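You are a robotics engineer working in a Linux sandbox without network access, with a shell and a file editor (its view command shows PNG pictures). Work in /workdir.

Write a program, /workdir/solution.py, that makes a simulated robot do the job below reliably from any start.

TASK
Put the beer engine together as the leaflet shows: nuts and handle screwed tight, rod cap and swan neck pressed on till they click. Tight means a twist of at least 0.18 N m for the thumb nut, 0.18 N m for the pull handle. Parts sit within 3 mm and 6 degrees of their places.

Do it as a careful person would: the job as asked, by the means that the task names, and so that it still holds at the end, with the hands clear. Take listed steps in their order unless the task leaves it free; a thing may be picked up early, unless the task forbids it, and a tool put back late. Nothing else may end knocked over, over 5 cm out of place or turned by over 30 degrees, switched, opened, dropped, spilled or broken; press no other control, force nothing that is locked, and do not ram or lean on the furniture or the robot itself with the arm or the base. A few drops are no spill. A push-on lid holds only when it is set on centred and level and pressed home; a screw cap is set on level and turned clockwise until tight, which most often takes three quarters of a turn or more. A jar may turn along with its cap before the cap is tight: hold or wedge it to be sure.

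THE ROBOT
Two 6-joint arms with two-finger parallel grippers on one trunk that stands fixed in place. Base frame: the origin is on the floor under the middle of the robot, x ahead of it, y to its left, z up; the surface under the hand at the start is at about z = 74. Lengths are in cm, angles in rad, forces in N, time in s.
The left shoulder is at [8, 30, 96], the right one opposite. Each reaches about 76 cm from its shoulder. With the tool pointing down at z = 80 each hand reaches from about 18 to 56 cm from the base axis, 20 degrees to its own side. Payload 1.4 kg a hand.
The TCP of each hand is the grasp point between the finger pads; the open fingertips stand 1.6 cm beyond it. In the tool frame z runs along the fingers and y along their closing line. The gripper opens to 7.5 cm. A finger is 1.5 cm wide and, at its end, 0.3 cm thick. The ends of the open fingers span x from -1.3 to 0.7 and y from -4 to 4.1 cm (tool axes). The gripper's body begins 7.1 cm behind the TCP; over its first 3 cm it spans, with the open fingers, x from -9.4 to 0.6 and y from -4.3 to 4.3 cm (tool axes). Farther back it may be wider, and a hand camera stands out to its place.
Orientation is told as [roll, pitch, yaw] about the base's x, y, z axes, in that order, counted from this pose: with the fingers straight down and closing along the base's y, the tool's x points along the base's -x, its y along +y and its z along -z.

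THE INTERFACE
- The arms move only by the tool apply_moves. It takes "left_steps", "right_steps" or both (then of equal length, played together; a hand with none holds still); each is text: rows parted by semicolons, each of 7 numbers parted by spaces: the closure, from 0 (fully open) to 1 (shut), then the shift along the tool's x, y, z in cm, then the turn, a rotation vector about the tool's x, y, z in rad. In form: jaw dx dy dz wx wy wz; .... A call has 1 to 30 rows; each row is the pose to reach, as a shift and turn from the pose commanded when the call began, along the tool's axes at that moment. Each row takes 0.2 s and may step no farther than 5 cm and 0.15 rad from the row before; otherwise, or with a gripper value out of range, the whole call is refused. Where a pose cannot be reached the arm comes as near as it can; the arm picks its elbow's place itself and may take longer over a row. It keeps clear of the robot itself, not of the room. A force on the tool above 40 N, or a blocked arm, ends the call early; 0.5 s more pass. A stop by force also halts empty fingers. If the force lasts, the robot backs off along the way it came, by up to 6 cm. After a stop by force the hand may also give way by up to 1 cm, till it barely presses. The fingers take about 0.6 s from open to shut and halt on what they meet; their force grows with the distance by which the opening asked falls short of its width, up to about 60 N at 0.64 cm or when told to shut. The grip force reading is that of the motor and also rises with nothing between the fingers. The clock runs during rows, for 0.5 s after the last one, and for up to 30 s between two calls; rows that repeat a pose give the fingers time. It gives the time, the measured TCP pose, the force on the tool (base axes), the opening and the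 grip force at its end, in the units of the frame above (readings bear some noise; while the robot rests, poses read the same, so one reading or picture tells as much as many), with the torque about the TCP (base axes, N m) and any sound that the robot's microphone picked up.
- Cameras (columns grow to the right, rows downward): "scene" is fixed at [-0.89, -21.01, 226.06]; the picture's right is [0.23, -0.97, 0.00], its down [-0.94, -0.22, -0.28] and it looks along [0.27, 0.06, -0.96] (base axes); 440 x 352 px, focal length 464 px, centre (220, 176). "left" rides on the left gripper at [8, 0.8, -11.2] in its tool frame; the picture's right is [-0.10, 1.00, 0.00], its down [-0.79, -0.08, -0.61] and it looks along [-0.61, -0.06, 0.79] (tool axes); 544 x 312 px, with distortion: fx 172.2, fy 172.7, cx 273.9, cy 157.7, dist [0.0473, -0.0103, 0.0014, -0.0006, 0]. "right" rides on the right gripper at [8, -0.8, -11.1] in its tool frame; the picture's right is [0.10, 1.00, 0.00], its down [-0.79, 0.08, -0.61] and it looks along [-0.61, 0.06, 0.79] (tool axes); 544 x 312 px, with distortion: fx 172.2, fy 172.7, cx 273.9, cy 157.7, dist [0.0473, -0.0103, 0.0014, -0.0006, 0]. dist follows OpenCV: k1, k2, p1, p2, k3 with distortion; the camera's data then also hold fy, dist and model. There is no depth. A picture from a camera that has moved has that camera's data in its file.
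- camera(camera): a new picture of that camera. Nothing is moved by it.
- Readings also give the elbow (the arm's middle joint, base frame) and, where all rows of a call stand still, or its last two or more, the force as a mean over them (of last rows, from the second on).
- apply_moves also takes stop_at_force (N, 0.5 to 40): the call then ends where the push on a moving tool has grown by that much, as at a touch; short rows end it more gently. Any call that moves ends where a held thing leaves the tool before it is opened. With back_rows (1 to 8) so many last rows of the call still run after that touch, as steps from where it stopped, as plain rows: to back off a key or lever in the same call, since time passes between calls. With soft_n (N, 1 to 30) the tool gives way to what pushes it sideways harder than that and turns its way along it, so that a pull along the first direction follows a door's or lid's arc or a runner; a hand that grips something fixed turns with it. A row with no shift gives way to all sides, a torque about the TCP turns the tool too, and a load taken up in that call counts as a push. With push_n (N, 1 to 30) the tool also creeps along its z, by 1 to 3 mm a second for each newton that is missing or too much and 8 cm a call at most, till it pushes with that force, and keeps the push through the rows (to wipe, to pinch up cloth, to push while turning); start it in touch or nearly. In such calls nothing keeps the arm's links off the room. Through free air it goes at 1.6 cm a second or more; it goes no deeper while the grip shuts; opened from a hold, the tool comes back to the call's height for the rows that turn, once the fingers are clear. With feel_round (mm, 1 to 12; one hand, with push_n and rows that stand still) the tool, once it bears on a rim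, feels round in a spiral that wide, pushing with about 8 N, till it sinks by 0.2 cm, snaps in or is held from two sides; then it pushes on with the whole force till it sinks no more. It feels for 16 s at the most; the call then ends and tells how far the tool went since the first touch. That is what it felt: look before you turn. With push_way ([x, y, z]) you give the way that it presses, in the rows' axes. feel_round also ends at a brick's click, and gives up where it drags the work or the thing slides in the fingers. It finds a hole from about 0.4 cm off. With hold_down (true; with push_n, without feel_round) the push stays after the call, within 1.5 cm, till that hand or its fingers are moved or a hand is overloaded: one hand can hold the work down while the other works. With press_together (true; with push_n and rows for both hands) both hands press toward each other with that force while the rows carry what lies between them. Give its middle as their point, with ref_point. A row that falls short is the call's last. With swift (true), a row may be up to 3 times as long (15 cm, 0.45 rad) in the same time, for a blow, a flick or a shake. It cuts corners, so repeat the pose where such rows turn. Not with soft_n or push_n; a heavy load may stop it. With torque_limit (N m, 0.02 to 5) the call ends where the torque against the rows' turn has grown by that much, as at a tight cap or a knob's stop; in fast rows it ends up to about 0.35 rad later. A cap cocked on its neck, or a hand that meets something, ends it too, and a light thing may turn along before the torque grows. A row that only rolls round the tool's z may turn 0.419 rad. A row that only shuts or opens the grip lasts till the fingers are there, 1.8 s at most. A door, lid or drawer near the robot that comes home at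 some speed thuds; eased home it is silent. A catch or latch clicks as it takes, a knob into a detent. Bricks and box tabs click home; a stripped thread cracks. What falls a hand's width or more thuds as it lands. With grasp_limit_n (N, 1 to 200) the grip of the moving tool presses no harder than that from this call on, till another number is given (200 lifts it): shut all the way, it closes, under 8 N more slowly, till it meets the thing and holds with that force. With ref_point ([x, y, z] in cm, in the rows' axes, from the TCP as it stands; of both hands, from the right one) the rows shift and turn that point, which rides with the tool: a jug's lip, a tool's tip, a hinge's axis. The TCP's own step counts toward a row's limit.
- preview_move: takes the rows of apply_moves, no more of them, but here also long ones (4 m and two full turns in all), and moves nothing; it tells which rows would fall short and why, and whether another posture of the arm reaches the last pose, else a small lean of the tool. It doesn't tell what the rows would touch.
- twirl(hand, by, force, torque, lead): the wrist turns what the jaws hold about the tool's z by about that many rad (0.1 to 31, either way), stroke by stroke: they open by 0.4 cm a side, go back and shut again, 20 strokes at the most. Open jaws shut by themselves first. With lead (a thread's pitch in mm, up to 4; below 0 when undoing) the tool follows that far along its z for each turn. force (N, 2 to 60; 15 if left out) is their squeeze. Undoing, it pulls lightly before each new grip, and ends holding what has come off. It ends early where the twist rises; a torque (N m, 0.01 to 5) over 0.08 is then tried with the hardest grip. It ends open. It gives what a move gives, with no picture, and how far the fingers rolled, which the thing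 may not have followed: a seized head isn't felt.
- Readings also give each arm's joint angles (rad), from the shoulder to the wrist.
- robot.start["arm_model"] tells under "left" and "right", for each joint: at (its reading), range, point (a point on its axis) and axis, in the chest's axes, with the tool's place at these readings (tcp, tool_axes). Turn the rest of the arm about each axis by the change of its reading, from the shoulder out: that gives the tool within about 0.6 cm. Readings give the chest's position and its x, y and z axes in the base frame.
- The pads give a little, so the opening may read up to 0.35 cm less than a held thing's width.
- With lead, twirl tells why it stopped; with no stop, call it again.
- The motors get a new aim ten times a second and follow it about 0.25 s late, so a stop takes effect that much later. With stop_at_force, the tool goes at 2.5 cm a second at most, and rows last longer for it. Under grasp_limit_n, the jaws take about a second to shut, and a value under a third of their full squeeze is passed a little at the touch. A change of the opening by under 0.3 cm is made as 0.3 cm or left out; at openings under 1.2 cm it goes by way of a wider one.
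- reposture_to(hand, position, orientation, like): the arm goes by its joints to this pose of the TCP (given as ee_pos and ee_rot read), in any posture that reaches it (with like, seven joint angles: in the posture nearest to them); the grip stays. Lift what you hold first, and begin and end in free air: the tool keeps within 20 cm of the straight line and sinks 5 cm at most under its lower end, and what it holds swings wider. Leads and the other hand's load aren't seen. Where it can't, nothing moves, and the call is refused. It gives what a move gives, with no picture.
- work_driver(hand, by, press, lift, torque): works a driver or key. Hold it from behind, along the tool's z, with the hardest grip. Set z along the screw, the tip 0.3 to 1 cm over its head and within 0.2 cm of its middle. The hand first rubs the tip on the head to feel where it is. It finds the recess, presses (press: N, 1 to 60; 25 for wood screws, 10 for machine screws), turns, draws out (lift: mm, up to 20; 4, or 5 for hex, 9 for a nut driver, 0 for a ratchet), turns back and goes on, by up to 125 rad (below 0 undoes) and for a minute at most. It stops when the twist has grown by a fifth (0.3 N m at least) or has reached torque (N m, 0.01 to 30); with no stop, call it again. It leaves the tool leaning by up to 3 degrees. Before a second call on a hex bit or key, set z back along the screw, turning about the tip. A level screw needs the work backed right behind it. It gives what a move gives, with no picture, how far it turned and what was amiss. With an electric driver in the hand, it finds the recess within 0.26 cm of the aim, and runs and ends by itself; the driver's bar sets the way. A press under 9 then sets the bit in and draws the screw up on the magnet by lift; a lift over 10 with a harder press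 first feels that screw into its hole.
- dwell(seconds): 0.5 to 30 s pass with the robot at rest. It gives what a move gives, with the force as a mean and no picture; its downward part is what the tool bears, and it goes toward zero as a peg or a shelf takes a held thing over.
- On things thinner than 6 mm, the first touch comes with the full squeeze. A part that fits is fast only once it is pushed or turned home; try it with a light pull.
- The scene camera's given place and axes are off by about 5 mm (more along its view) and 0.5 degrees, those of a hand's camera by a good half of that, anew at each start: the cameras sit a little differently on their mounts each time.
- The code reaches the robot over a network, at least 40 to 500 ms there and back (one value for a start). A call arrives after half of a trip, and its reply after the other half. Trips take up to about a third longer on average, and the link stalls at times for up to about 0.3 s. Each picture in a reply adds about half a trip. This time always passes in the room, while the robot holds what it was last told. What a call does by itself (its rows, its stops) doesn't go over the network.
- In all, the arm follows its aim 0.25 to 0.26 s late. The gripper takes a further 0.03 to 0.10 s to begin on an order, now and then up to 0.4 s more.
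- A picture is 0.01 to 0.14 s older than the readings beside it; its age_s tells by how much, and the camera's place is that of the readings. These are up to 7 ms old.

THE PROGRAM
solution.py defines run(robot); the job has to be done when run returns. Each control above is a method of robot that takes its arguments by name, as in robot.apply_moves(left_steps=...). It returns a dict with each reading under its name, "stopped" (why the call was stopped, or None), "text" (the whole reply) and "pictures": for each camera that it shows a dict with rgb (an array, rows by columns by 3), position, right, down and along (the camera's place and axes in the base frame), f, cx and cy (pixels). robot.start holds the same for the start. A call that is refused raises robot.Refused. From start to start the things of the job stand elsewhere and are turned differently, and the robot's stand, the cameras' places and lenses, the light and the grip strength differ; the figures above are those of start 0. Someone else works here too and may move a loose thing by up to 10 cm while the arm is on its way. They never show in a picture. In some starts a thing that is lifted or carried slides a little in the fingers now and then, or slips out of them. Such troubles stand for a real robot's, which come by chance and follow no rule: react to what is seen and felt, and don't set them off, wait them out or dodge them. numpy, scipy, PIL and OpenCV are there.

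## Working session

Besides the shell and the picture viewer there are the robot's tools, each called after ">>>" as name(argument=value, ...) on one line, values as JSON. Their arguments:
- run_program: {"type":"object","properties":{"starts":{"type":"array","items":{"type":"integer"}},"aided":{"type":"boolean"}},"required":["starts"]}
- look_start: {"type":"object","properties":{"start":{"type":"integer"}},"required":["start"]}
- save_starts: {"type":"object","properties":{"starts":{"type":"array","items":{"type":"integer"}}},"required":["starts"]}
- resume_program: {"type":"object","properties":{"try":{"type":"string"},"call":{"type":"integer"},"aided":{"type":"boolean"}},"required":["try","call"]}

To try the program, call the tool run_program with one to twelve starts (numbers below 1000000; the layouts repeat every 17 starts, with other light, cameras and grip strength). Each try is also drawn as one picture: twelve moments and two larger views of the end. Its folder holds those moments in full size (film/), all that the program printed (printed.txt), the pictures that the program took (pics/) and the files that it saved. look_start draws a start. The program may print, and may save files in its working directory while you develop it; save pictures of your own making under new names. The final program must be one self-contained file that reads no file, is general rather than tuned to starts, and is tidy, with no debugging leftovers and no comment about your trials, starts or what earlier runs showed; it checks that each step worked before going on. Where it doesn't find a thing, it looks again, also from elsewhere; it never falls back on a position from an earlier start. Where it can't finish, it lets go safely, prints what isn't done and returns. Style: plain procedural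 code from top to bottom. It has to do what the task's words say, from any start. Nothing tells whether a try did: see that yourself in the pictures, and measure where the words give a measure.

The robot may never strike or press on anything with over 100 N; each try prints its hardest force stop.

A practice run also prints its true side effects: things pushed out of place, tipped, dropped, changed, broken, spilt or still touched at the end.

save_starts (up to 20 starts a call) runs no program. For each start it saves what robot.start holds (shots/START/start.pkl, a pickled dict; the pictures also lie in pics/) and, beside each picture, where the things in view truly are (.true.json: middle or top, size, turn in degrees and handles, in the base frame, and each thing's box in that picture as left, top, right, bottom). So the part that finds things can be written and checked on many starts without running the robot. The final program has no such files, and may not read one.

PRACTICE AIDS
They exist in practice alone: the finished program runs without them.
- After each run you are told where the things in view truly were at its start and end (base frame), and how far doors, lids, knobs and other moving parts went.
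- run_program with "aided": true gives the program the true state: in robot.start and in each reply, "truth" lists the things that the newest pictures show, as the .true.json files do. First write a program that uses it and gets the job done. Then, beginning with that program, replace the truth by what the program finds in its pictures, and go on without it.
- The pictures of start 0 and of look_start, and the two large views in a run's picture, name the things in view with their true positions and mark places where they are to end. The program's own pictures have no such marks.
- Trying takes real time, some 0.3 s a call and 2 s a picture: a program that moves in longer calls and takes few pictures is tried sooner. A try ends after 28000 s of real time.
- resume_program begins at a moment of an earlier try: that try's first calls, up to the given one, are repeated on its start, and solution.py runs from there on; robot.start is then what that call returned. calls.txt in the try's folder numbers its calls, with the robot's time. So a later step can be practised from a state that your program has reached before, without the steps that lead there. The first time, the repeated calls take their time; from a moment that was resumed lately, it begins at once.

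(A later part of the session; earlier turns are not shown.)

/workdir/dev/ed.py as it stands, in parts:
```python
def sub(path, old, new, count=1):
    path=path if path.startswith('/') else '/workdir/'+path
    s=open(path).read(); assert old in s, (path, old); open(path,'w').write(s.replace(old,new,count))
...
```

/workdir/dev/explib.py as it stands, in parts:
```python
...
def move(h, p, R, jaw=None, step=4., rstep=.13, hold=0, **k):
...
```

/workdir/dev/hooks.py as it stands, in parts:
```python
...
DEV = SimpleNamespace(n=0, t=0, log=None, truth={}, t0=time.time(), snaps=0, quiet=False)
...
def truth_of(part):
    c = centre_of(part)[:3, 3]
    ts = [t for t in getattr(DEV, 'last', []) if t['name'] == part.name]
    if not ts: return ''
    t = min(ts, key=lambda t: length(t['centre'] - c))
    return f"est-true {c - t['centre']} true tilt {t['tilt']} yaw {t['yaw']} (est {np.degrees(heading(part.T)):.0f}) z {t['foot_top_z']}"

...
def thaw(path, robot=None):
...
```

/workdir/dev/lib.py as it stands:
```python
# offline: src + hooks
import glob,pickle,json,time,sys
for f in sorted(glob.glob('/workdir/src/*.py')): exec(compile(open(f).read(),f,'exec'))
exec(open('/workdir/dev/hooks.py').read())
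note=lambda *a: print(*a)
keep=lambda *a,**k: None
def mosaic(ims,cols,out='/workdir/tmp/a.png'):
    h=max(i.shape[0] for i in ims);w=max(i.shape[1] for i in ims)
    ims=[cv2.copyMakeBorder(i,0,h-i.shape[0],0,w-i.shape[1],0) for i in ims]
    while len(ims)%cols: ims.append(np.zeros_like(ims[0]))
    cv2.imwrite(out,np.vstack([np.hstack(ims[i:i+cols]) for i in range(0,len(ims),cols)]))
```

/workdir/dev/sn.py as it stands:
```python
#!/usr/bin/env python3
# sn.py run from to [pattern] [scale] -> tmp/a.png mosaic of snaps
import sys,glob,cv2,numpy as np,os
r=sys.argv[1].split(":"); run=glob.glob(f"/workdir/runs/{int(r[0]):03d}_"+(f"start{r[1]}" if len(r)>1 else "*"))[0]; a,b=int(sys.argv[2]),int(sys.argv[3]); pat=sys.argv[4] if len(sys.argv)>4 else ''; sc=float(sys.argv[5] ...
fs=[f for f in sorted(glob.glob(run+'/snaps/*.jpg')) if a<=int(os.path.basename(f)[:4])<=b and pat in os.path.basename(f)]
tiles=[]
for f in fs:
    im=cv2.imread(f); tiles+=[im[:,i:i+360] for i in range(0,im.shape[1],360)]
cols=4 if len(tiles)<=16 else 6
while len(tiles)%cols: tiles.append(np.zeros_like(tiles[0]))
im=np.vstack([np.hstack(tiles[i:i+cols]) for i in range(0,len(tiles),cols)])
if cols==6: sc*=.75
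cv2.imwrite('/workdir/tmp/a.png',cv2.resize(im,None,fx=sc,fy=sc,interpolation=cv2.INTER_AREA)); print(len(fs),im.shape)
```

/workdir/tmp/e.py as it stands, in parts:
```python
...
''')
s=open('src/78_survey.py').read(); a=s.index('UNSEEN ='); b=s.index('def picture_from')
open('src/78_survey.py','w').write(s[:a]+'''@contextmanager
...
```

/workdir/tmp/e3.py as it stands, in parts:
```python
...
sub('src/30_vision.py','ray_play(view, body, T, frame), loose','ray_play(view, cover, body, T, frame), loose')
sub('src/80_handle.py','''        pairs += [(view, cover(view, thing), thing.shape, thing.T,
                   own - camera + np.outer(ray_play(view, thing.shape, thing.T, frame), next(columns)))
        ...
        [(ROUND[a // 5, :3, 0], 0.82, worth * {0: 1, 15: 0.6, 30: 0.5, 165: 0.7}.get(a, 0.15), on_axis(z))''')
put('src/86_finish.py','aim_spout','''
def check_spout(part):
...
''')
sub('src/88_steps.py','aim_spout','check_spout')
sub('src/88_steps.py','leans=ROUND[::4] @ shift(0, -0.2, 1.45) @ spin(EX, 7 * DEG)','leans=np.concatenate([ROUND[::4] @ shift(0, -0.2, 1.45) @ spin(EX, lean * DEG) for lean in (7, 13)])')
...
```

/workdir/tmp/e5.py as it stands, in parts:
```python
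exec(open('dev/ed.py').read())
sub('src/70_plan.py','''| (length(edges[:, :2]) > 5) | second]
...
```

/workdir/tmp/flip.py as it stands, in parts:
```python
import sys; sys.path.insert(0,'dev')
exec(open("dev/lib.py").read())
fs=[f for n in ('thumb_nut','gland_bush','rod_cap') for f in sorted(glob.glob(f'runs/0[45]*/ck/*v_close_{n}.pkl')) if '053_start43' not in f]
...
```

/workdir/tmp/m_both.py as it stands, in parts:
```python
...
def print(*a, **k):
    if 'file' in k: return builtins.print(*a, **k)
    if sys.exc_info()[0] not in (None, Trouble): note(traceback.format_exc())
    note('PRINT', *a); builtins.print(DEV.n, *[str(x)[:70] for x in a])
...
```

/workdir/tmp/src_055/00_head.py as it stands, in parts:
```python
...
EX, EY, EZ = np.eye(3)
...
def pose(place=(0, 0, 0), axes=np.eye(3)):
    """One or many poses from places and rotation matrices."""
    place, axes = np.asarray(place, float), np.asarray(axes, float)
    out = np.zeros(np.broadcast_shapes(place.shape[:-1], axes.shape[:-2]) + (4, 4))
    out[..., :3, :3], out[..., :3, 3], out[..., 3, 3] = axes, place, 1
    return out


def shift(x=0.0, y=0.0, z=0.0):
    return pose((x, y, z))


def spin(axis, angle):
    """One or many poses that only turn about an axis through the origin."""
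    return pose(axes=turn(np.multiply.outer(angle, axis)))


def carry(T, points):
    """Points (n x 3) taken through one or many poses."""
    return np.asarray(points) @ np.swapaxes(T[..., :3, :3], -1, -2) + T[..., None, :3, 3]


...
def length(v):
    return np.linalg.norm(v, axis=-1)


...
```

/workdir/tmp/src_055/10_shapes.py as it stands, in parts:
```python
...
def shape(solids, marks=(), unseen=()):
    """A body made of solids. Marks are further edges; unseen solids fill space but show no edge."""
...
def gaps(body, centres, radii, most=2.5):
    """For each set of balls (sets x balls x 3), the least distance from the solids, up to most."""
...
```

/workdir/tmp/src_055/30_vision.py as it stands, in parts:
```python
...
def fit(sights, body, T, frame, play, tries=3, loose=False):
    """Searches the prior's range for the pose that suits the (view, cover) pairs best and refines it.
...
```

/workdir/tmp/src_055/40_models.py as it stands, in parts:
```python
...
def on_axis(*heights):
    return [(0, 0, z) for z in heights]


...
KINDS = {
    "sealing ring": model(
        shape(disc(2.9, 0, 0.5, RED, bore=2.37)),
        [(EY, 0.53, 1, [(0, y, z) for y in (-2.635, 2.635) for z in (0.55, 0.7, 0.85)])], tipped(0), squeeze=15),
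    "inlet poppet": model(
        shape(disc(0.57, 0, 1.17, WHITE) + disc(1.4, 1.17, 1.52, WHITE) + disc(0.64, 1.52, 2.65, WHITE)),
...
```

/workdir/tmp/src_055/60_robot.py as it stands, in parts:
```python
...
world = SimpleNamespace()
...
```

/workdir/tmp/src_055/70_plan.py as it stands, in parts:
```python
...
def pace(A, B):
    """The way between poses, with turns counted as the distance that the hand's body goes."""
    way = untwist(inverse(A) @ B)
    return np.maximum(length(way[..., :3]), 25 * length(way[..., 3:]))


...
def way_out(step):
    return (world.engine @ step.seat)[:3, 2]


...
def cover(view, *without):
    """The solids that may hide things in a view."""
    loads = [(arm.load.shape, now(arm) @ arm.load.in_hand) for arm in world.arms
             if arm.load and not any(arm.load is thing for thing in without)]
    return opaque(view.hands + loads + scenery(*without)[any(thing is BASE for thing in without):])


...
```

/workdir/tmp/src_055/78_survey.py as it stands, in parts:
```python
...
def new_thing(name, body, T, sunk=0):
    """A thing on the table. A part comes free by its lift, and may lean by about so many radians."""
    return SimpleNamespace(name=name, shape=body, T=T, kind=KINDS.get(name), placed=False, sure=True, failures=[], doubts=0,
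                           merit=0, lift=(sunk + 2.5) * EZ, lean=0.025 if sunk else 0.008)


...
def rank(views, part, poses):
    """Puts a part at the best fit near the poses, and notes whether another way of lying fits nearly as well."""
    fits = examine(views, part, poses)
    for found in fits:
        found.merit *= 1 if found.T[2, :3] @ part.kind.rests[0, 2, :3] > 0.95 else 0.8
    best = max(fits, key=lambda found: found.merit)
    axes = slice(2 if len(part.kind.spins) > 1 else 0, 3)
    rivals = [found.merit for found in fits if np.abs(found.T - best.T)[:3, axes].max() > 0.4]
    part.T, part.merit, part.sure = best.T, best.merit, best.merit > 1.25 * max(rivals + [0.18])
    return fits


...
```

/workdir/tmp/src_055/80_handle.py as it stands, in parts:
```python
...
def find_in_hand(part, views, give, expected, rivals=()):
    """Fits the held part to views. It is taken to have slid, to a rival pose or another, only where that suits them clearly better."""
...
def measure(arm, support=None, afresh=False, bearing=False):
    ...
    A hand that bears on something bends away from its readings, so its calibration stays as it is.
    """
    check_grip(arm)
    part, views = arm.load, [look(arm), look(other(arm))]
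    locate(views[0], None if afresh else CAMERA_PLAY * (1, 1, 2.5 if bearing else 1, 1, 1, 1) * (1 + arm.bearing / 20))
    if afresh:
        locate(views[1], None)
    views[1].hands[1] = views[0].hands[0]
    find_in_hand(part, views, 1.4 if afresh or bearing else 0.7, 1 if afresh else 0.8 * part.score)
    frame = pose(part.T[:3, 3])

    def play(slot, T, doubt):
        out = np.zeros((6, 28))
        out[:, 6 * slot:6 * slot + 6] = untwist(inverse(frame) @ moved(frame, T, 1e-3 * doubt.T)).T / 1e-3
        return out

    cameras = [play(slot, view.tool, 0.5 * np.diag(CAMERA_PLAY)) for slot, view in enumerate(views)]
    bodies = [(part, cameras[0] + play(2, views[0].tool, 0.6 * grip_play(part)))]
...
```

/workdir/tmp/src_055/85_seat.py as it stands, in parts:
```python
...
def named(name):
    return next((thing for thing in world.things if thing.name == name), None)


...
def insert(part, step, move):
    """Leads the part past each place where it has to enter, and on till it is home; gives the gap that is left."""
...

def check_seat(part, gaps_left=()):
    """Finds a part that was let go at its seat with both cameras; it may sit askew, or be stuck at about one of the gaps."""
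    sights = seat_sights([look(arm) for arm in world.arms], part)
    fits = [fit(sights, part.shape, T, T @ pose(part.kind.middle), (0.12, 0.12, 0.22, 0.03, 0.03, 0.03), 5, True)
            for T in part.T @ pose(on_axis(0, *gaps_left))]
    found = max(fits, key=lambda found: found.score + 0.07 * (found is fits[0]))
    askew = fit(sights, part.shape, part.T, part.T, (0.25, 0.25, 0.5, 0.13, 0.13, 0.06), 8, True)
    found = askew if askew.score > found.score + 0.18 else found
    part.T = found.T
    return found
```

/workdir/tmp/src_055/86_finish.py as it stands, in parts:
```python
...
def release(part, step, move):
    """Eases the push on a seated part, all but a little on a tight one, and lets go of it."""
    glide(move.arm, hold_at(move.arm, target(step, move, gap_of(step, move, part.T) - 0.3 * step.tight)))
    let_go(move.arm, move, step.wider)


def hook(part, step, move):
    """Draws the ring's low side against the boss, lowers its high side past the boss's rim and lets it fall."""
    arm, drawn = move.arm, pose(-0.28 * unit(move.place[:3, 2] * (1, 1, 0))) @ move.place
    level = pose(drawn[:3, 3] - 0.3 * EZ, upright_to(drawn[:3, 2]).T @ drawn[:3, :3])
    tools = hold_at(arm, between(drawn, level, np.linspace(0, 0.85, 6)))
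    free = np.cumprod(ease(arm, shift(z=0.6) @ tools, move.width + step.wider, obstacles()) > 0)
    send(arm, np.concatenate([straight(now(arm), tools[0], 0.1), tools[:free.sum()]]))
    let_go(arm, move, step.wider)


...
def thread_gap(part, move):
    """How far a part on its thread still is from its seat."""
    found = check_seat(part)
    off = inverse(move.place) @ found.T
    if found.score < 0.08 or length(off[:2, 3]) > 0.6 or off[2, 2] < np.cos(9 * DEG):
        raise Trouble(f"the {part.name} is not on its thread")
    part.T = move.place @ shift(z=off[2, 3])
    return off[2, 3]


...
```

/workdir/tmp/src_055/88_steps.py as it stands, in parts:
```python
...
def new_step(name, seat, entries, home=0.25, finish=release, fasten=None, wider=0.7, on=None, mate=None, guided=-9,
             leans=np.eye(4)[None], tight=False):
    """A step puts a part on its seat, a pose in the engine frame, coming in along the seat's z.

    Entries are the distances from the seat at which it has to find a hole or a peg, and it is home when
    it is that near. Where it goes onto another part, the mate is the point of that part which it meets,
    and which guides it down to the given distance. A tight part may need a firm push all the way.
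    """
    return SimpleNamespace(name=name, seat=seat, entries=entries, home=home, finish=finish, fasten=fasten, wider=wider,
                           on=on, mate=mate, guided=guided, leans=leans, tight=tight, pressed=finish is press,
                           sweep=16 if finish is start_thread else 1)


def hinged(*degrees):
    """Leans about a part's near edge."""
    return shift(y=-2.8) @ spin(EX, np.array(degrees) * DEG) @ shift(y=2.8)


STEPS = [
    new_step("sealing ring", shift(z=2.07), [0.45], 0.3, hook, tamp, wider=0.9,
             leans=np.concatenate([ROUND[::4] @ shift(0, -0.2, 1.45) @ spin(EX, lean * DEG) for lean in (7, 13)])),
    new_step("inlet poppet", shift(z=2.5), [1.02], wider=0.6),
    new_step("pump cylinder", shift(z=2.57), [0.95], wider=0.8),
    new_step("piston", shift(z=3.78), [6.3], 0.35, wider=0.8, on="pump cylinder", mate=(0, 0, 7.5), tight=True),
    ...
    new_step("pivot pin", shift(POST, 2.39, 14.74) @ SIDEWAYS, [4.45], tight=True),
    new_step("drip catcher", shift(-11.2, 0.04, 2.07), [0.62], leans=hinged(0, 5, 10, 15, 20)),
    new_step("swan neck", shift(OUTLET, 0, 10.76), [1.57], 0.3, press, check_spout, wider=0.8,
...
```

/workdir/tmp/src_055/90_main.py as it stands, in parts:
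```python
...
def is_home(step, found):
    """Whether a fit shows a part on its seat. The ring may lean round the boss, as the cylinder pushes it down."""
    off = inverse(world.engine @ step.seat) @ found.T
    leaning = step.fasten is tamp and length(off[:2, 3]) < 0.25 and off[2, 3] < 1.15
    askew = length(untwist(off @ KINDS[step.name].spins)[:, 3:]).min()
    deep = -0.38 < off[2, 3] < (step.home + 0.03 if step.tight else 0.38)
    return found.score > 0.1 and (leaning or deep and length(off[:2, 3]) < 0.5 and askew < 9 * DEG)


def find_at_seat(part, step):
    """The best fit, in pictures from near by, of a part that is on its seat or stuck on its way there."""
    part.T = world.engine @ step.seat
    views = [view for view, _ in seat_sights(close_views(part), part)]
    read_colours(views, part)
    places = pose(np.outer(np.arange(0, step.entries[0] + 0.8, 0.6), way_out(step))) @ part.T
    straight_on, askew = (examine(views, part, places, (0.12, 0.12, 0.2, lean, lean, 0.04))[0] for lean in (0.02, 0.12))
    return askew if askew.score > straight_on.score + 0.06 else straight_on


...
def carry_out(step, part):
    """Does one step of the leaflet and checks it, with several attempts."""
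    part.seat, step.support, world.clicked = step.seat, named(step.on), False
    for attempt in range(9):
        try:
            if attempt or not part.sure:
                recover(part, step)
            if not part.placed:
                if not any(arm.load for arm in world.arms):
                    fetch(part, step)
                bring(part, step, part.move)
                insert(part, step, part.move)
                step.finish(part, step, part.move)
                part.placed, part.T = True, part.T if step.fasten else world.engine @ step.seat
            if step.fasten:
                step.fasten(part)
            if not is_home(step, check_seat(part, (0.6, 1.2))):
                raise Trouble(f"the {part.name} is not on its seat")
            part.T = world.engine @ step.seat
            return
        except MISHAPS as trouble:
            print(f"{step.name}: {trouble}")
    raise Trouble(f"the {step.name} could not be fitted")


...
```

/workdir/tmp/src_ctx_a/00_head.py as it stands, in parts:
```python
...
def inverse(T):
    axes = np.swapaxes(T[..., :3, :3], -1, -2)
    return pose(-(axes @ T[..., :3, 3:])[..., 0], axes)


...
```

View /workdir/tmp/a.png

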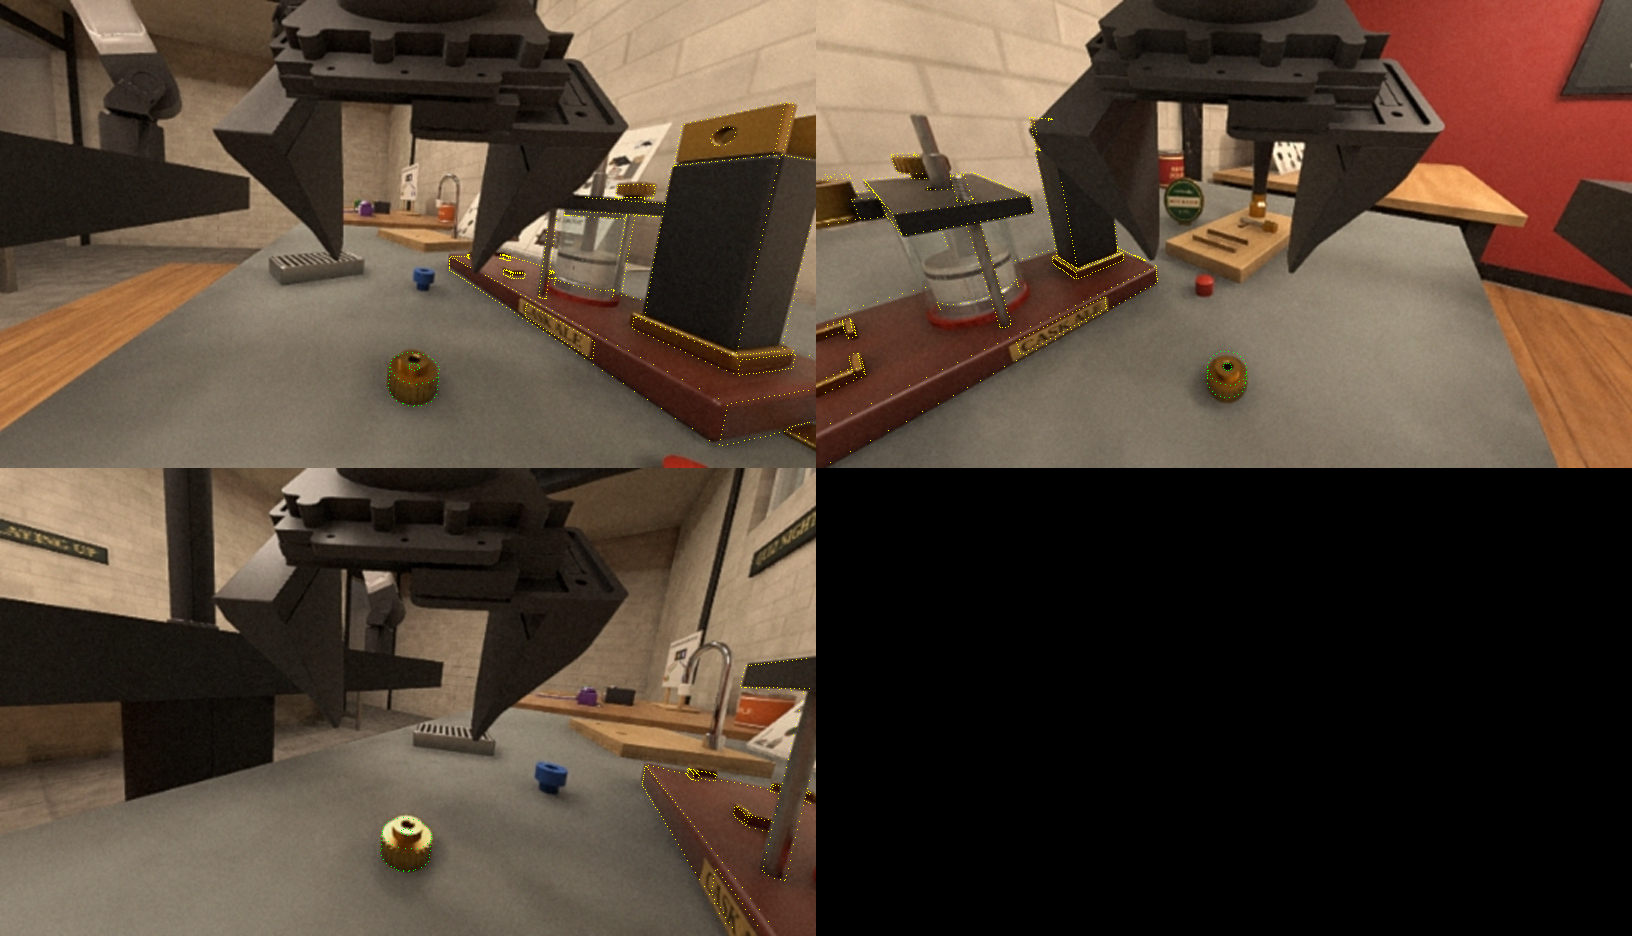

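```bash
cd /workdir && python3 dev/sn.py 55:84 425 462
```

```text
4 (720, 1440, 3)
```

View /workdir/tmp/a.png

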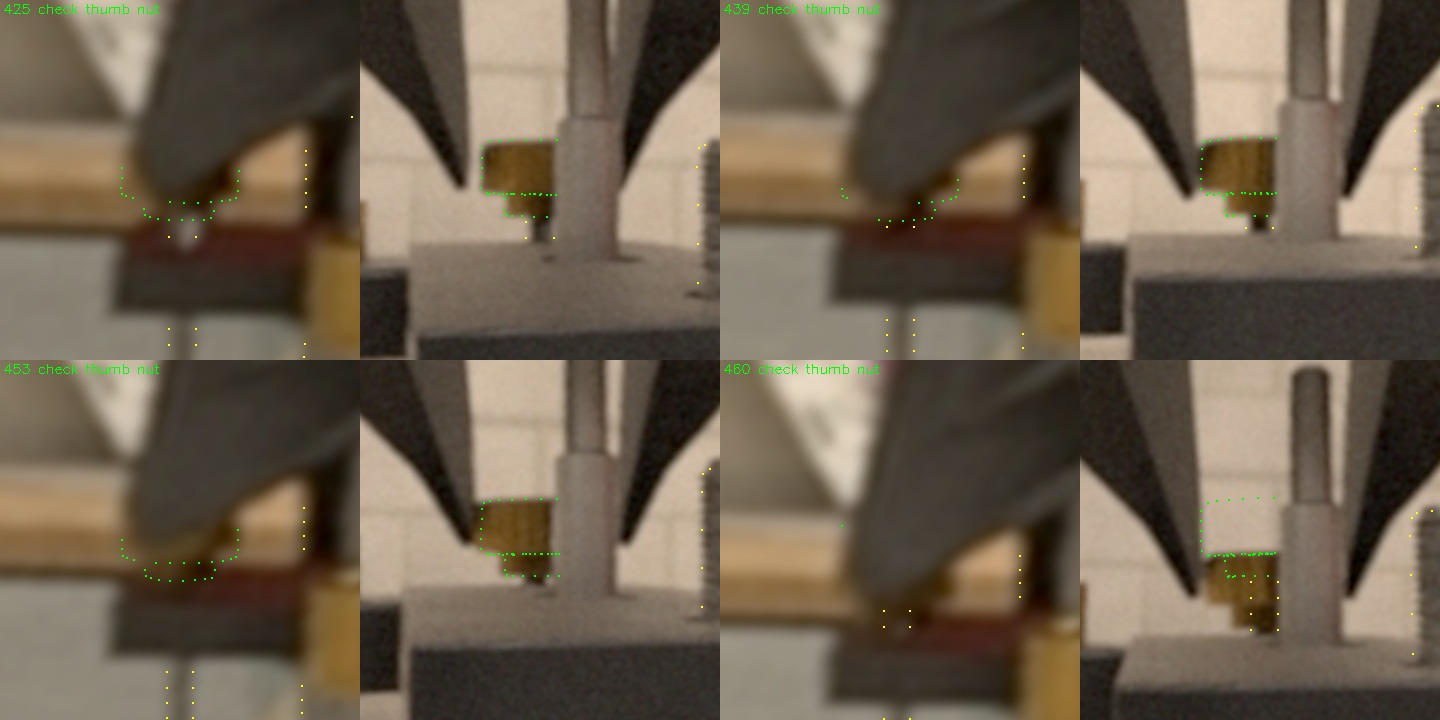

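```bash
cd /workdir && python3 dev/lg.py 55:71 904 955 all | cut -c1-150 | sed -n '12,70p'; python3 dev/lg.py 55:82 928 978 | cut -c1-170; cat tmp/drip.py
```

```text
912  . l 3 at [-41.37 -25.02 2.26] F [-1 0 1] w 7.05 
913  . l 1 {'grasp_limit_n': 6} at [-41.44 -25.01 2.19] F [-1 0 0] w 5.59 
914  . l 1 {'grasp_limit_n': 55} at [-41.45 -25.02 2.19] F [0 -1 -1] w 5.55 
915  . l 3 at [-41.32 -25.09 4.51] F [1 2 -4] w 5.55 
916 load .48 [113] e-t [.85 .32 .15] tt 0 z [76.2, 78.3]
917  . l 23 at [-10.65 -.43 6.54] F [-2 -1 0] w 5.55 
918  . r 14 at [3.83 -9.33 12.32] F [-2 -2 2] w 7.49 
919 load .52 [113] e-t [.15 .38 -.22] tt 10 z [78.0, 81.3]
921 INHAND drip catcher [-.41 -.03 .1] [-.4 1.2 -.4]
921 m [-11.85 .06 4.49] z[2.4 -10.] yaw1.4 sc [.44 .53 .46 .22] e-t [.35 .36 -.25] tt 10 z [78.0, 81.3] 
922  . l 6 at [-10.84 -.38 5.39] F [-9 0 0] w 5.55 
924 m [-11.81 -.08 3.47] z[1.1 -9.5] yaw0.3 sc [.46 .5 .46 .33] e-t [.32 .45 -.07] tt 10 z [77.0, 80.0] 
925  . l 5 at [-10.27 -.28 5.62] F [7 0 -2] w 5.55 
927 m [-11.47 .12 3.47] z[. -10.1] yaw0.1 sc [.49 .52 .46 .33] e-t [.31 .52 -.07] tt 10 z [77.0, 80.0] 
928  . l 5 at [-10.2 -.51 5.34] F [4 0 -1] w 5.55 
930 m [-11.34 -.09 3.27] z[.1 -9.8] yaw0.0 sc [.48 .53 .46 .29] e-t [.3 .49 -.07] tt 10 z [76.8, 79.8] 
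931  . l 4 at [-10.22 -.32 5.23] F [-5 1 2] w 5.55 
932  . l 1 at [-10.13 -.32 5.2] F [1 1 5] w 5.55 
933  . l 1 at [-10.17 -.28 5.26] F [-4 1 7] w 5.55 
935 m [-11.16 .08 3.16] z[-.9 -9.8] yaw0.4 sc [.48 .52 .45 .26] e-t [.37 .43 -.08] tt 10 z [76.6, 79.9] 
936  . l 5 at [-10.26 -.35 5.61] F [-8 0 0] w 5.55 
938 m [-11.21 .08 3.63] z[-.6 -9.9] yaw-.3 sc [.52 .49 .46 .39] e-t [.38 .47 -.11] tt 10 z [77.1, 80.2] 
939  . l 4 at [-10.39 -.2 5.18] F [-10 0 0] w 5.55 
940  . l 5 at [-10.34 -.19 4.72] F [4 0 2] w 5.55 
941  . l 1 at [-10.4 -.17 4.69] F [5 1 4] w 5.55 
942  . l 1 at [-10.37 -.13 4.79] F [7 0 6] w 5.55 
943  . l 1 at [-10.4 -.12 4.71] F [-7 0 7] w 5.55 
945 m [-11.3 .3 2.62] z[.9 -10.5] yaw0.2 sc [.42 .59 .46 .15] e-t [.38 .43 -.12] tt 11 z [76.2, 79.2] 
946  . l 3 at [-10.46 -.08 4.77] F [6 0 9] w 5.55 
947  . l 1 at [-10.54 -.03 4.83] F [6 0 11] w 5.55 
949 m [-11.3 .3 2.61] z[.9 -10.4] yaw0.4 sc [.42 .56 .46 .16] e-t [.38 .44 -.13] tt 11 z [76.2, 79.2] 
949 SEATED drip catcher .05 [-11.3 .3 2.61] z[.9 -10.4] yaw0.4
950  . l 1 at [-10.53 -.15 4.88] F [-10 0 0] w 5.55 
951  . l 1 at [-10.41 -.03 4.93] F [3 0 0] w 6.35 
952  . l 4 at [-12.6 -.21 7.77] F [8 -2 0] w 6.35 
954 CHECK drip catcher [-11.18 .01 2.16] z[-. 1.1] yaw-.4 sc [.45 .36] e-t [.19 .13 -.36] tt 8 z [76.2, 78.9]
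954 STEP 12 swan neck (465, 224)
954 PLAN swan neck left score .48 final True width .82 tilt 60 az -0 G [-. -1.05 8.99]
955  . l 20 at [-25.67 -8.85 18.2] F [1 1 1] w 2.26 
== 055_start82
928 AGAIN drip catcher [35.6 27.6 74.8] tilt 0 yaw 53 merit .44 sure True err [-. .4 -.2] tt 0 yaw -127.0 placed False
928 PLAN drip catcher left score .53 final True width 5.6 tilt 46 az -80 G [1.36 . 2.25]
939 load .36 [100] e-t [-.1 .31 .04] tt 0 z [76.2, 78.3]
942 load .60 [87] e-t [.35 .57 -1.34] tt 9 z [78.0, 80.9]
944 INHAND drip catcher [.5 -.03 1.64] [-.2 15.7 -.3]
944 m [-10.93 .14 3.16] z[15. -9.] yaw3.0 sc [.37 .63 .57 .19] e-t [.51 .48 -1.31] tt 9 z [78.0, 80.9] 
947 m [-11.21 -.23 3.21] z[.6 -9.4] yaw0.3 sc [.32 .51 .57 .14] e-t [.52 .01 -1.33] tt 17 z [76.9, 82.2] 
950 m [-11.14 .06 3.52] z[.2 -10.3] yaw-.0 sc [.33 .54 .57 .17] e-t [.5 .05 -1.32] tt 18 z [77.1, 82.5] 
957 m [-11.18 -.04 2.66] z[-1.3 -10.] yaw-.5 sc [.35 .57 .58 .2] e-t [.51 .11 -1.08] tt 16 z [76.2, 81.3] 
960 m [-11.21 -.04 2.41] z[2.2 -9.8] yaw-.1 sc [.37 .39 .58 .3] e-t [.41 .29 -1.03] tt 13 z [76.2, 80.6] 
960 SEATED drip catcher -.14 [-11.21 -.04 2.41] z[2.2 -9.8] yaw-.1
965 CHECK drip catcher [-11.19 .11 2.47] z[-3.8 .3] yaw-.6 sc [.37 .56] e-t [.43 .57 -.16] tt 4 z [76.2, 78.9]
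965 PRINT drip catcher: the drip catcher is not on its seat
975 ATSEAT drip catcher [-11.04 .16 2.35] z[-4.4 -2.2] yaw-.1 score .46 merit .36 e-t [.34 .52 -.56] tt 4 z [76.2, 78.9]
975 AGAIN drip catcher [62.4 18.9 77.3] tilt 5 yaw -90 merit .44 sure True err [.4 .4 -.3] tt 4 yaw 90.0 placed True
977 CHECK drip catcher [-11.05 .18 2.33] z[-4.6 -2.] yaw-.5 sc [.48 .33] e-t [.45 .45 -.3] tt 4 z [76.2, 78.9]
977 STEP 12 swan neck (400, 220)
977 PLAN swan neck left score .47 final True width .82 tilt 60 az -0 G [-. -1.05 8.99]
import glob,re,sys
for run in sorted(glob.glob('runs/05[1-4]_*')):
    L=open(run+'/log.txt').read().split('\n'); on=False; out=[]; plan=''; pre=None; pushed=False
    for l in L:
        if 'STEP 11' in l: on=True
        if 'STEP 12' in l: on=False
        if not on: continue
        if 'PLAN' in l: plan=re.sub(r'.*PLAN drip catcher','',l)
        m=re.search(r'measure drip catcher \[([^\]]*)\] z\[([^\]]*)\]',l)
        f=re.search(r'F \[([^\]]*)\]',l)
        if f and float(f[1].split()[2])>=4: pushed=True
        if m:
            p=[float(x) for x in m[1].split()]; z=[float(x) for x in m[2].split()]
            if pushed and pre and pre[0][2]>2.85: out.append(f"({pre[0][0]+11.35:+.2f}>{p[0]+11.35:+.2f},{p[1]:+.2f} z{p[2]:.2f} t{z[0]:+.1f})")
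            pre=(p,z); pushed=False
    print(run[5:], re.sub(r' +',' ',plan)[:60].replace('final True width 5.6 ','').replace('score ',''), ' '.join(out[:4]))
```

```bash
cd /workdir && python3 - <<'E'
import cv2,glob,numpy as np
fs=[glob.glob(p)[0] for p in ['runs/055_start71/snaps/0954*check*','runs/055_start82/snaps/0939*','runs/055_start82/snaps/0942*','runs/055_start82/snaps/0944*','runs/055_start82/snaps/0977*check*']]
t=[]
for f in fs:
    im=cv2.imread(f); t+=[im[:,i:i+360] for i in range(0,im.shape[1],360)]
cv2.imwrite('tmp/a.png',cv2.resize(np.vstack([np.hstack(t[:4]),np.hstack(t[4:8])]),None,fx=1.15,fy=1.15))
E
```

```text
(no output)
```

View /workdir/tmp/a.png

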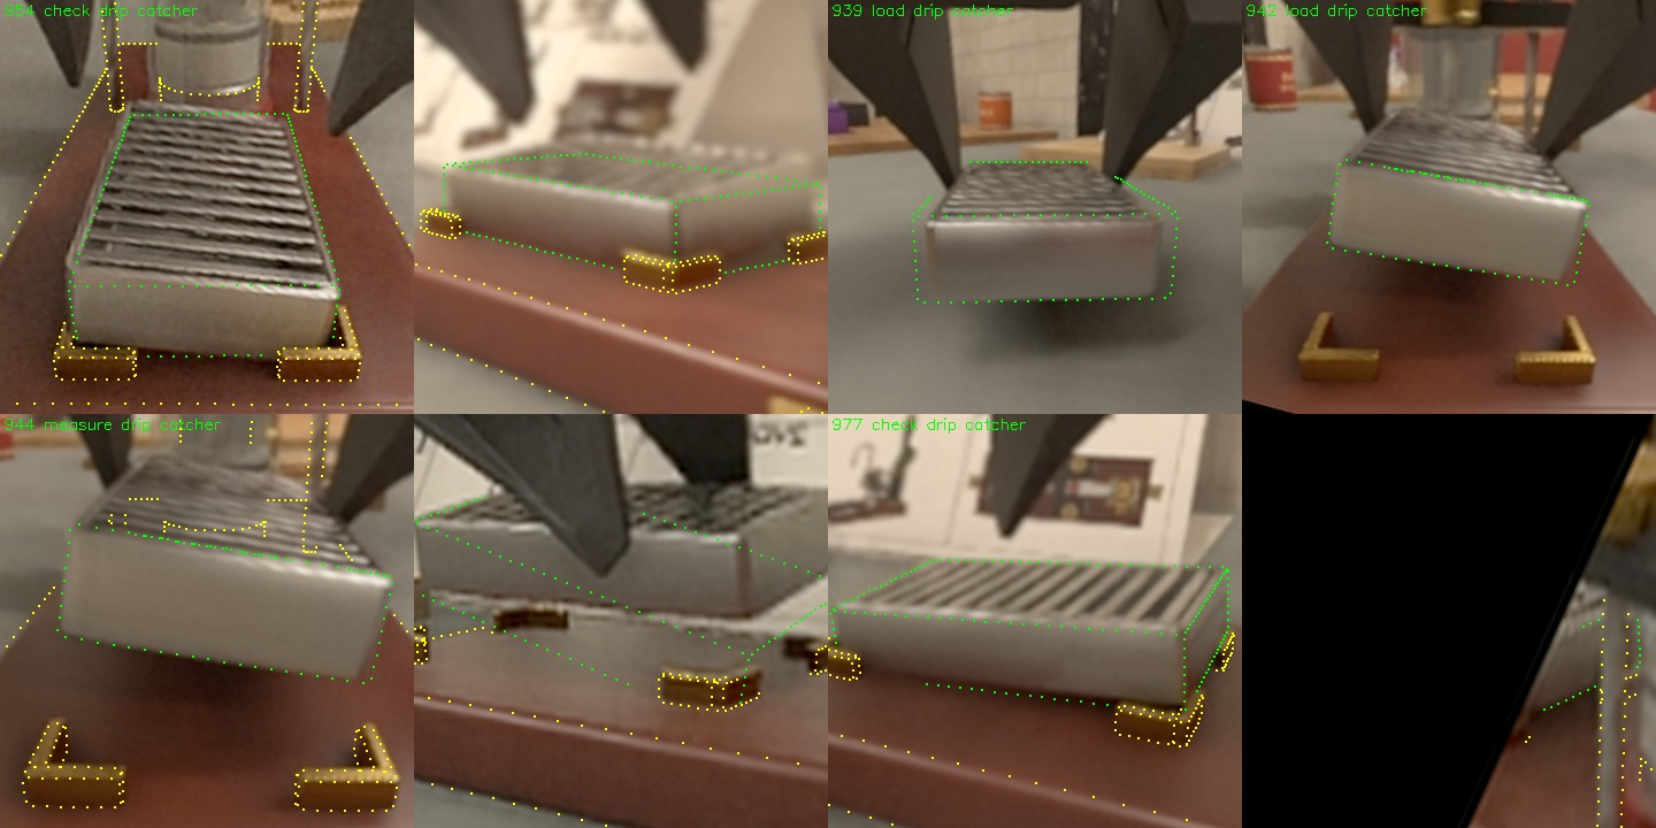

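```bash
cd /workdir && cat > tmp/dr2.py <<'E'
import sys; sys.path.insert(0,'dev')
exec(open("dev/lib.py").read())
C=np.array([(x,y,0) for x in (-5,5) for y in (-2.8,2.8)])
R=[np.eye(4)]+[shift(z=.31)@spin(a,s*.31/r) for a,r in ((EX,2.8),(EY,5)) for s in (-1,1)]+[shift(z=.62)]
for fn in sorted(glob.glob('runs/0[45]*/ck/*v_check_drip*')):
    if fn[5:8]<'047': continue
    try: d=thaw(fn)
    except Exception: continue
    part,views=d['part'],d['views']; seat=world.engine@STEPS[11].seat; part.T=seat
    sights=[(v,cover(v,part)) for v in views]
    fits=[fit(sights,part.shape,seat@T,seat@T@pose(part.kind.middle),(0.12,0.12,0.12,0.02,0.015,0.03),5,True) for T in R]
    b=max(fits[1:],key=lambda f:f.score)
    top=lambda f: carry(inverse(seat)@f.T,C)[:,2].max()
    t=[t for t in DEV.last if t['name']==part.name]
    print(fn[5:].replace('/ck/',' ').replace('start','')[:11],'true',(t[0]['tilt'],t[0]['foot_top_z'][1]) if t else '',f'lev {fits[0].score:.2f} {top(fits[0]):.2f} riv{[f is b for f in fits].index(True)} {b.score-fits[0].score:+.2f} {top(b):.2f}',fits[0].counts)
E
OMP_NUM_THREADS=1 python3 tmp/dr2.py | paste - -
```

```text
047_17 1104 true (0, 78.2) lev 0.47 0.07 riv1 -0.10 0.66 [ 71 119]	047_19 0787 true (0, 78.2) lev 0.56 0.00 riv2 +0.00 0.50 [101  71]
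047_20 0955 true (0, 78.2) lev 0.56 0.10 riv5 -0.10 0.25 [123 146]	047_24 1260 true (0, 78.2) lev 0.50 0.14 riv5 -0.03 0.20 [119 147]
047_26 1432 true (0, 78.2) lev 0.58 0.05 riv5 -0.03 0.15 [128 145]	047_27 0977 true (0, 78.2) lev 0.63 0.08 riv3 -0.12 0.59 [100 137]
047_28 0956 true (0, 78.2) lev 0.47 0.08 riv5 -0.06 0.20 [ 62 117]	047_29 1022 true (0, 78.2) lev 0.59 0.11 riv5 -0.05 0.14 [122 144]
047_31 1869 true (0, 78.2) lev 0.49 0.03 riv5 -0.07 0.27 [128 116]	047_32 1258 true (0, 78.2) lev 0.53 0.07 riv5 -0.03 0.14 [ 85 119]
047_33 1096 true (0, 78.2) lev 0.52 0.11 riv5 -0.06 0.18 [ 68 133]	051_26 1084 true (0, 78.2) lev 0.47 0.08 riv5 -0.04 0.15 [ 90 119]
052_18 0824 true (0, 78.2) lev 0.53 0.06 riv1 -0.04 0.61 [ 97 104]	052_22 0882 true (0, 78.2) lev 0.53 0.13 riv5 -0.01 0.24 [123 128]
052_23 0815 true (0, 78.2) lev 0.41 0.20 riv5 -0.04 0.42 [ 86 135]	052_25 1061 true (0, 78.2) lev 0.53 0.08 riv5 -0.04 0.15 [123 145]
052_30 0874 true (0, 78.2) lev 0.56 0.07 riv5 -0.04 0.15 [ 93 142]	052_34 0938 true (0, 78.2) lev 0.48 0.08 riv5 -0.02 0.19 [ 75 109]
052_36 1314 true (0, 78.2) lev 0.59 0.08 riv3 -0.04 0.43 [100  93]	052_37 0860 true (0, 78.2) lev 0.47 0.04 riv2 -0.05 0.45 [121 116]
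052_41 0857 true (0, 78.2) lev 0.40 0.06 riv5 -0.03 0.25 [ 66 125]	052_44 0899 true (0, 78.2) lev 0.41 0.15 riv2 -0.01 0.49 [ 95 131]
052_45 0835 true (0, 78.2) lev 0.46 0.07 riv5 -0.05 0.21 [ 66 113]	052_48 1072 true (0, 78.2) lev 0.54 0.09 riv2 -0.09 0.53 [119 141]
053_35 0771 true (0, 78.2) lev 0.57 0.05 riv1 -0.07 0.57 [90 95]	053_38 0845 true (0, 78.2) lev 0.61 0.04 riv1 -0.03 0.67 [ 75 137]
053_39 0823 true (0, 78.2) lev 0.51 0.05 riv2 -0.08 0.48 [ 97 119]	053_40 0878 true (0, 78.2) lev 0.41 0.08 riv2 +0.03 0.42 [121 145]
053_42 0890 true (0, 78.2) lev 0.53 0.09 riv5 -0.06 0.22 [121 113]	053_46 0879 true (0, 78.2) lev 0.61 0.07 riv1 -0.06 0.69 [100 130]
053_47 0816 true (0, 78.2) lev 0.59 0.04 riv2 -0.05 0.41 [153 144]	053_49 1050 true (0, 78.2) lev 0.49 0.23 riv5 -0.02 0.24 [ 92 148]
053_50 0886 true (0, 78.2) lev 0.47 0.10 riv5 -0.02 0.23 [100  92]	053_51 0788 true (0, 78.2) lev 0.47 0.14 riv5 +0.00 0.22 [ 74 132]
053_53 0809 true (0, 78.2) lev 0.55 0.07 riv3 -0.08 0.44 [100 116]	054_43 0989 true (0, 78.2) lev 0.51 0.09 riv5 -0.03 0.15 [101 122]
054_54 0884 true (0, 78.2) lev 0.46 0.07 riv5 -0.05 0.29 [123 131]	054_55 1454 true (0, 78.2) lev 0.56 0.07 riv1 -0.01 0.72 [ 78 122]
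054_56 0965 true (0, 78.2) lev 0.39 0.09 riv5 -0.02 0.29 [ 79 131]	054_59 0868 true (0, 78.2) lev 0.50 0.14 riv5 -0.02 0.23 [122 137]
054_60 0966 true (0, 78.2) lev 0.55 0.08 riv5 -0.04 0.11 [ 93 132]	054_62 0846 true (0, 78.2) lev 0.40 0.08 riv5 -0.06 0.27 [ 63 111]
054_65 0885 true (0, 78.2) lev 0.37 0.06 riv5 -0.03 0.44 [ 75 109]	054_66 0813 true (0, 78.2) lev 0.59 0.11 riv5 -0.01 0.12 [103 118]
054_67 0907 true (0, 78.2) lev 0.51 0.16 riv5 -0.04 0.19 [ 90 148]	055_69 0819 true (0, 78.2) lev 0.48 -0.01 riv3 -0.04 0.47 [88 91]
055_71 0954 true (8, 78.9) lev 0.41 0.13 riv2 +0.08 0.61 [122 146]	055_73 0881 true (0, 78.2) lev 0.57 0.07 riv5 -0.07 0.28 [122 138]
055_74 0808 true (0, 78.2) lev 0.50 0.10 riv5 -0.09 0.24 [110 142]	055_76 0953 true (0, 78.2) lev 0.55 0.08 riv5 -0.04 0.16 [123 139]
055_77 0890 true (0, 78.2) lev 0.54 0.08 riv5 -0.05 0.18 [111 131]	055_78 0869 true (0, 78.2) lev 0.49 0.09 riv5 -0.02 0.15 [ 59 142]
055_81 0779 true (0, 78.2) lev 0.54 0.09 riv4 -0.07 0.55 [105 145]	055_82 0965 true (4, 78.9) lev 0.39 0.15 riv3 +0.13 0.76 [ 76 145]
055_82 0977 true (4, 78.9) lev 0.20 0.10 riv3 +0.21 0.69 [145  22]	055_83 0940 true (0, 78.2) lev 0.53 0.11 riv5 -0.05 0.17 [109 118]
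055_84 0970 true (0, 78.2) lev 0.48 0.20 riv5 -0.03 0.22 [117 147]	
```

```bash
cd /workdir && cat dev/ed.py && python3 - <<'E'
exec(open('dev/ed.py').read())
sub('78_survey','''    """A thing on the table. A part comes free by its lift, and may lean by about so many radians."""
    return SimpleNamespace(name=name, shape=body, T=T, kind=KINDS.get(name), placed=False, sure=True, failures=[], doubts=0,
                           merit=0, lift=''','''    """A thing on the table. A part comes free by its lift, and may lean by about so many radians."""
    return SimpleNamespace(name=name, shape=body, T=T, kind=KINDS.get(name), placed=False, sure=True, failures=[], doubts=0,
                           merit=0, move=None, lift=''')
sub('78_survey','''    """Puts a part at the best fit near the poses, and notes whether another way of lying fits nearly as well."""''',
'''    """Puts a part at the best fit near the poses, and notes whether another way of lying fits nearly as well.

    A part that no hand has held yet is likely to stand upright.
    """''')
sub('78_survey','found.merit *= 1 if found.T[2, :3]','found.merit *= 1 if part.move or found.T[2, :3]')
sub('85_seat','''def check_seat(part, gaps_left=()):
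    """Finds a part that was let go at its seat with both cameras; it may sit askew, or be stuck at about one of the gaps."""''',
'''def check_seat(part, stuck=(), rise=0.5):
    """Finds a part that was let go at its seat with both cameras. It may be in one of the stuck poses, or askew and risen."""''')
sub('85_seat','for T in part.T @ pose(on_axis(0, *gaps_left))]','for T in part.T @ [np.eye(4), *stuck]]')
sub('85_seat','found.score + 0.07 * (found is fits[0])','found.score + 0.05 * (found is fits[0])')
sub('85_seat','(0.25, 0.25, 0.5, 0.13, 0.13, 0.06)','(0.25, 0.25, rise, 0.13, 0.13, 0.06)')
sub('86_finish','''    found = check_seat(part)
    off = inverse(move.place)''','''    found = check_seat(part, rise=0.2)
    off = inverse(move.place)''')
sub('86_finish','''def hook(part, step, move):''','''def lodge(part, step, move):
    """Slides a leaning part's low side against its stops, so that its high side will fall in, and lets go of it."""
    lean = move.place[:3, 2] - way_out(step)
    move.aside = move.aside + 0.45 * lean / max(length(lean), 0.08)
    release(part, step, move)


def hook(part, step, move):''')
sub('88_steps','''             leans=np.eye(4)[None], tight=False):''','''             leans=np.eye(4)[None], tight=False, foot=(0, 0)):''')
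sub('88_steps','''    and which guides it down to the given distance. A tight part may need a firm push all the way.
    """
''','''    and which guides it down to the given distance. A tight part may need a firm push all the way. A part
    with a broad foot, given by its half sizes, may get stuck with one edge up.
    """
    stuck = [] if finish is start_thread else [*pose(on_axis(0.6, 1.2))]
    stuck += [shift(z=entries[0] / 2) @ spin(axis, side * entries[0] / 2 / half)
              for axis, half in zip((EY, EX), foot) if half for side in (-1, 1)]
''')
sub('88_steps','''sweep=16 if finish is start_thread else 1)''','''foot=foot, stuck=stuck, sweep=16 if finish is start_thread else 1)''')
sub('88_steps','[0.62], leans=hinged(0, 5, 10, 15, 20))','[0.62], 0.25, lodge, leans=hinged(0, 5, 10, 15, 20), foot=(5, 2.8))')
sub('90_main','deep = -0.38 < off[2, 3] < (','deep = -0.38 < off[2, 3] + np.abs(off[2, :2]) @ step.foot < (')
sub('90_main','''    places = pose(np.outer(np.arange(0, step.entries[0] + 0.8, 0.6), way_out(step))) @ part.T
''','''    places = part.T @ [*pose(on_axis(*np.arange(0, step.entries[0] + 0.8, 0.6))), *step.stuck[2:]]
''')
sub('90_main','''    """Does one step of the leaflet and checks it, with several attempts."""
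    part.seat, step.support, world.clicked = step.seat, named(step.on), False
''','''    """Does one step of the leaflet and checks it, with several attempts. Two looks from near by outweigh a failed check."""
    part.seat, step.support, world.clicked, seen_home = step.seat, named(step.on), False, 0
''')
sub('90_main','''            if not part.placed:
                if not any''','''            seen_home = seen_home + 1 if part.placed and not step.fasten else 0
            if not part.placed:
                if not any''')
sub('90_main','if not is_home(step, check_seat(part, (0.6, 1.2))):','if seen_home < 2 and not is_home(step, check_seat(part, step.stuck, 0.5 if step.stuck else 0.2)):')
sub('80_handle','''    find_in_hand(part, views, 1.4 if afresh or bearing else 0.7, 1 if afresh else 0.8 * part.score)
''','''    as_gripped = [views[0].tool @ inverse(part.move.G)] * int(pace(inverse(part.in_hand), part.move.G) > 1)
    find_in_hand(part, views, 1.4 if afresh or bearing else 0.7, 1 if afresh else 0.8 * part.score, as_gripped)
''')
E
grep -n "def pace" -A6 src/*.py; grep -n "def way_out" -A3 src/*.py; grep -n "\.move\b" src/*.py | grep -v "part.move\|load.move\|nut.move" ; cat dev/remeasure.py
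```

```text
def sub(path, old, new, count=1):
    path=path if path.startswith('/') else '/workdir/'+path
    s=open(path).read(); assert old in s, (path, old); open(path,'w').write(s.replace(old,new,count))
def put(path, name, new):
    """replace top-level def name by new text"""
    import re
    path=path if path.startswith('/') else '/workdir/'+path
    s=open(path).read(); m=re.search(r'^def '+name+r'\(.*?(?=^\S|\Z)',s[:],re.S|re.M) 
    a=m.start(); m2=re.search(r'^[^\s)]',s[a+4:].split('\n',1)[1],re.M); head=a+4+len(s[a+4:].split('\n',1)[0])+1
    b=head+m2.start() if m2 else len(s)
    open(path,'w').write(s[:a]+(new.strip('\n')+('\n\n\n' if m2 else '\n') if new.strip() else '')+s[b:])
src/70_plan.py:57:def pace(A, B):
src/70_plan.py-58-    """The way between poses, with turns counted as the distance that the hand's body goes."""
src/70_plan.py-59-    way = untwist(inverse(A) @ B)
src/70_plan.py-60-    return np.maximum(length(way[..., :3]), 25 * length(way[..., 3:]))
src/70_plan.py-61-
src/70_plan.py-62-
src/70_plan.py-63-def way_points(arm, start, goal, extra):
--
src/70_plan.py:134:def paced(poses, gap, loaded):
src/70_plan.py-135-    """Picks rows from closely spaced poses, the shorter the nearer they come to things."""
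src/70_plan.py-136-    step = np.clip(1.2 + 1.3 * gap[1:], 1.2, 3.2 if loaded else 4.4)
src/70_plan.py-137-    time = np.r_[0, np.cumsum(pace(poses[:-1], poses[1:]) / step + 1e-6)]
src/70_plan.py-138-    n = int(time[-1]) + 1
src/70_plan.py-139-    return poses[np.unique(np.searchsorted(time, np.arange(1, n + 1) / n * time[-1] - 1e-9))]
src/70_plan.py-140-
src/70_plan.py:235:def way_out(step):
src/70_plan.py-236-    return (world.engine @ step.seat)[:3, 2]
src/70_plan.py-237-
src/70_plan.py-238-
# remeasure.py runglob part [n] : replays the first n measurements of a part with the present src
exec(open("/workdir/dev/lib.py").read())
note=snap=lambda *a,**k: None
name=sys.argv[2]; N=int(sys.argv[3]) if len(sys.argv)>3 else 5
if len(sys.argv)>4: exec(sys.argv[4])
for run in sorted(glob.glob('runs/'+sys.argv[1])):
    L=open(run+'/log.txt').read().split('\n')
    g=[l for l in L if 'CHECK rod cap' in l or 'CHECK gland' in l or 'CHECK cylinder head' in l or 'CHECK inlet' in l]
    gauge=np.mean([np.array(re.search(r'est-true \[(.*?)\]',l)[1].split(),float) for l in g if 'est-true' in l],0)
    fs=sorted(glob.glob(f'{run}/ck/*_v_measure_{name}*'))[:N]; out=[]; keepst=None
    for i,f in enumerate(fs):
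        d=thaw(f); part,views,sup=d['part'],d['views'],d['support']; arm=views[0].arm; E=world.engine[:3,:3].T
        t=[t for t in DEV.last if t['name']==part.name]
        if not t: continue
        t=min(t,key=lambda t: length(t['centre']-centre_of(part)[:3,3]))
        err=lambda: E@(centre_of(part)[:3,3]-t['centre']-gauge)
        tilt=lambda: np.degrees(np.arccos(min(part.T[2,2],1)))
        old=err(); oldt=tilt()
        if keepst is None:
            part.in_hand=inverse(part.move.G)
            for a in world.arms: a.stand=a.base
        else:
            part.in_hand,part.score,st=keepst
            for a,s in zip(world.arms,st): a.stand=s
        pics={v.arm.side:v.picture for v in views}
        call=lambda n,camera: {'pictures':pics}
        if keepst is None: check_load(arm); check_load(arm)
        r=measure(arm,sup,afresh=keepst is None,bearing=arm.bearing>0)
        keepst=part.in_hand,part.score,[a.stand for a in world.arms]
        if i in (0,len(fs)-1): out.append(f"{DEV.n} old{old[:2]} t{oldt:.0f} new{err()[:2]} t{tilt():.0f} tt{t['tilt']} sc{r.scores.round(2)}")
    print(run[-2:],re.sub(r' +',' ',' | '.join(out)).replace('0.','.'),flush=True)Traceback (most recent call last):
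  File "<stdin>", line 2, in <module>
  File "<string>", line 3, in sub
FileNotFoundError: [Errno 2] No such file or directory: '/workdir/78_survey'
```

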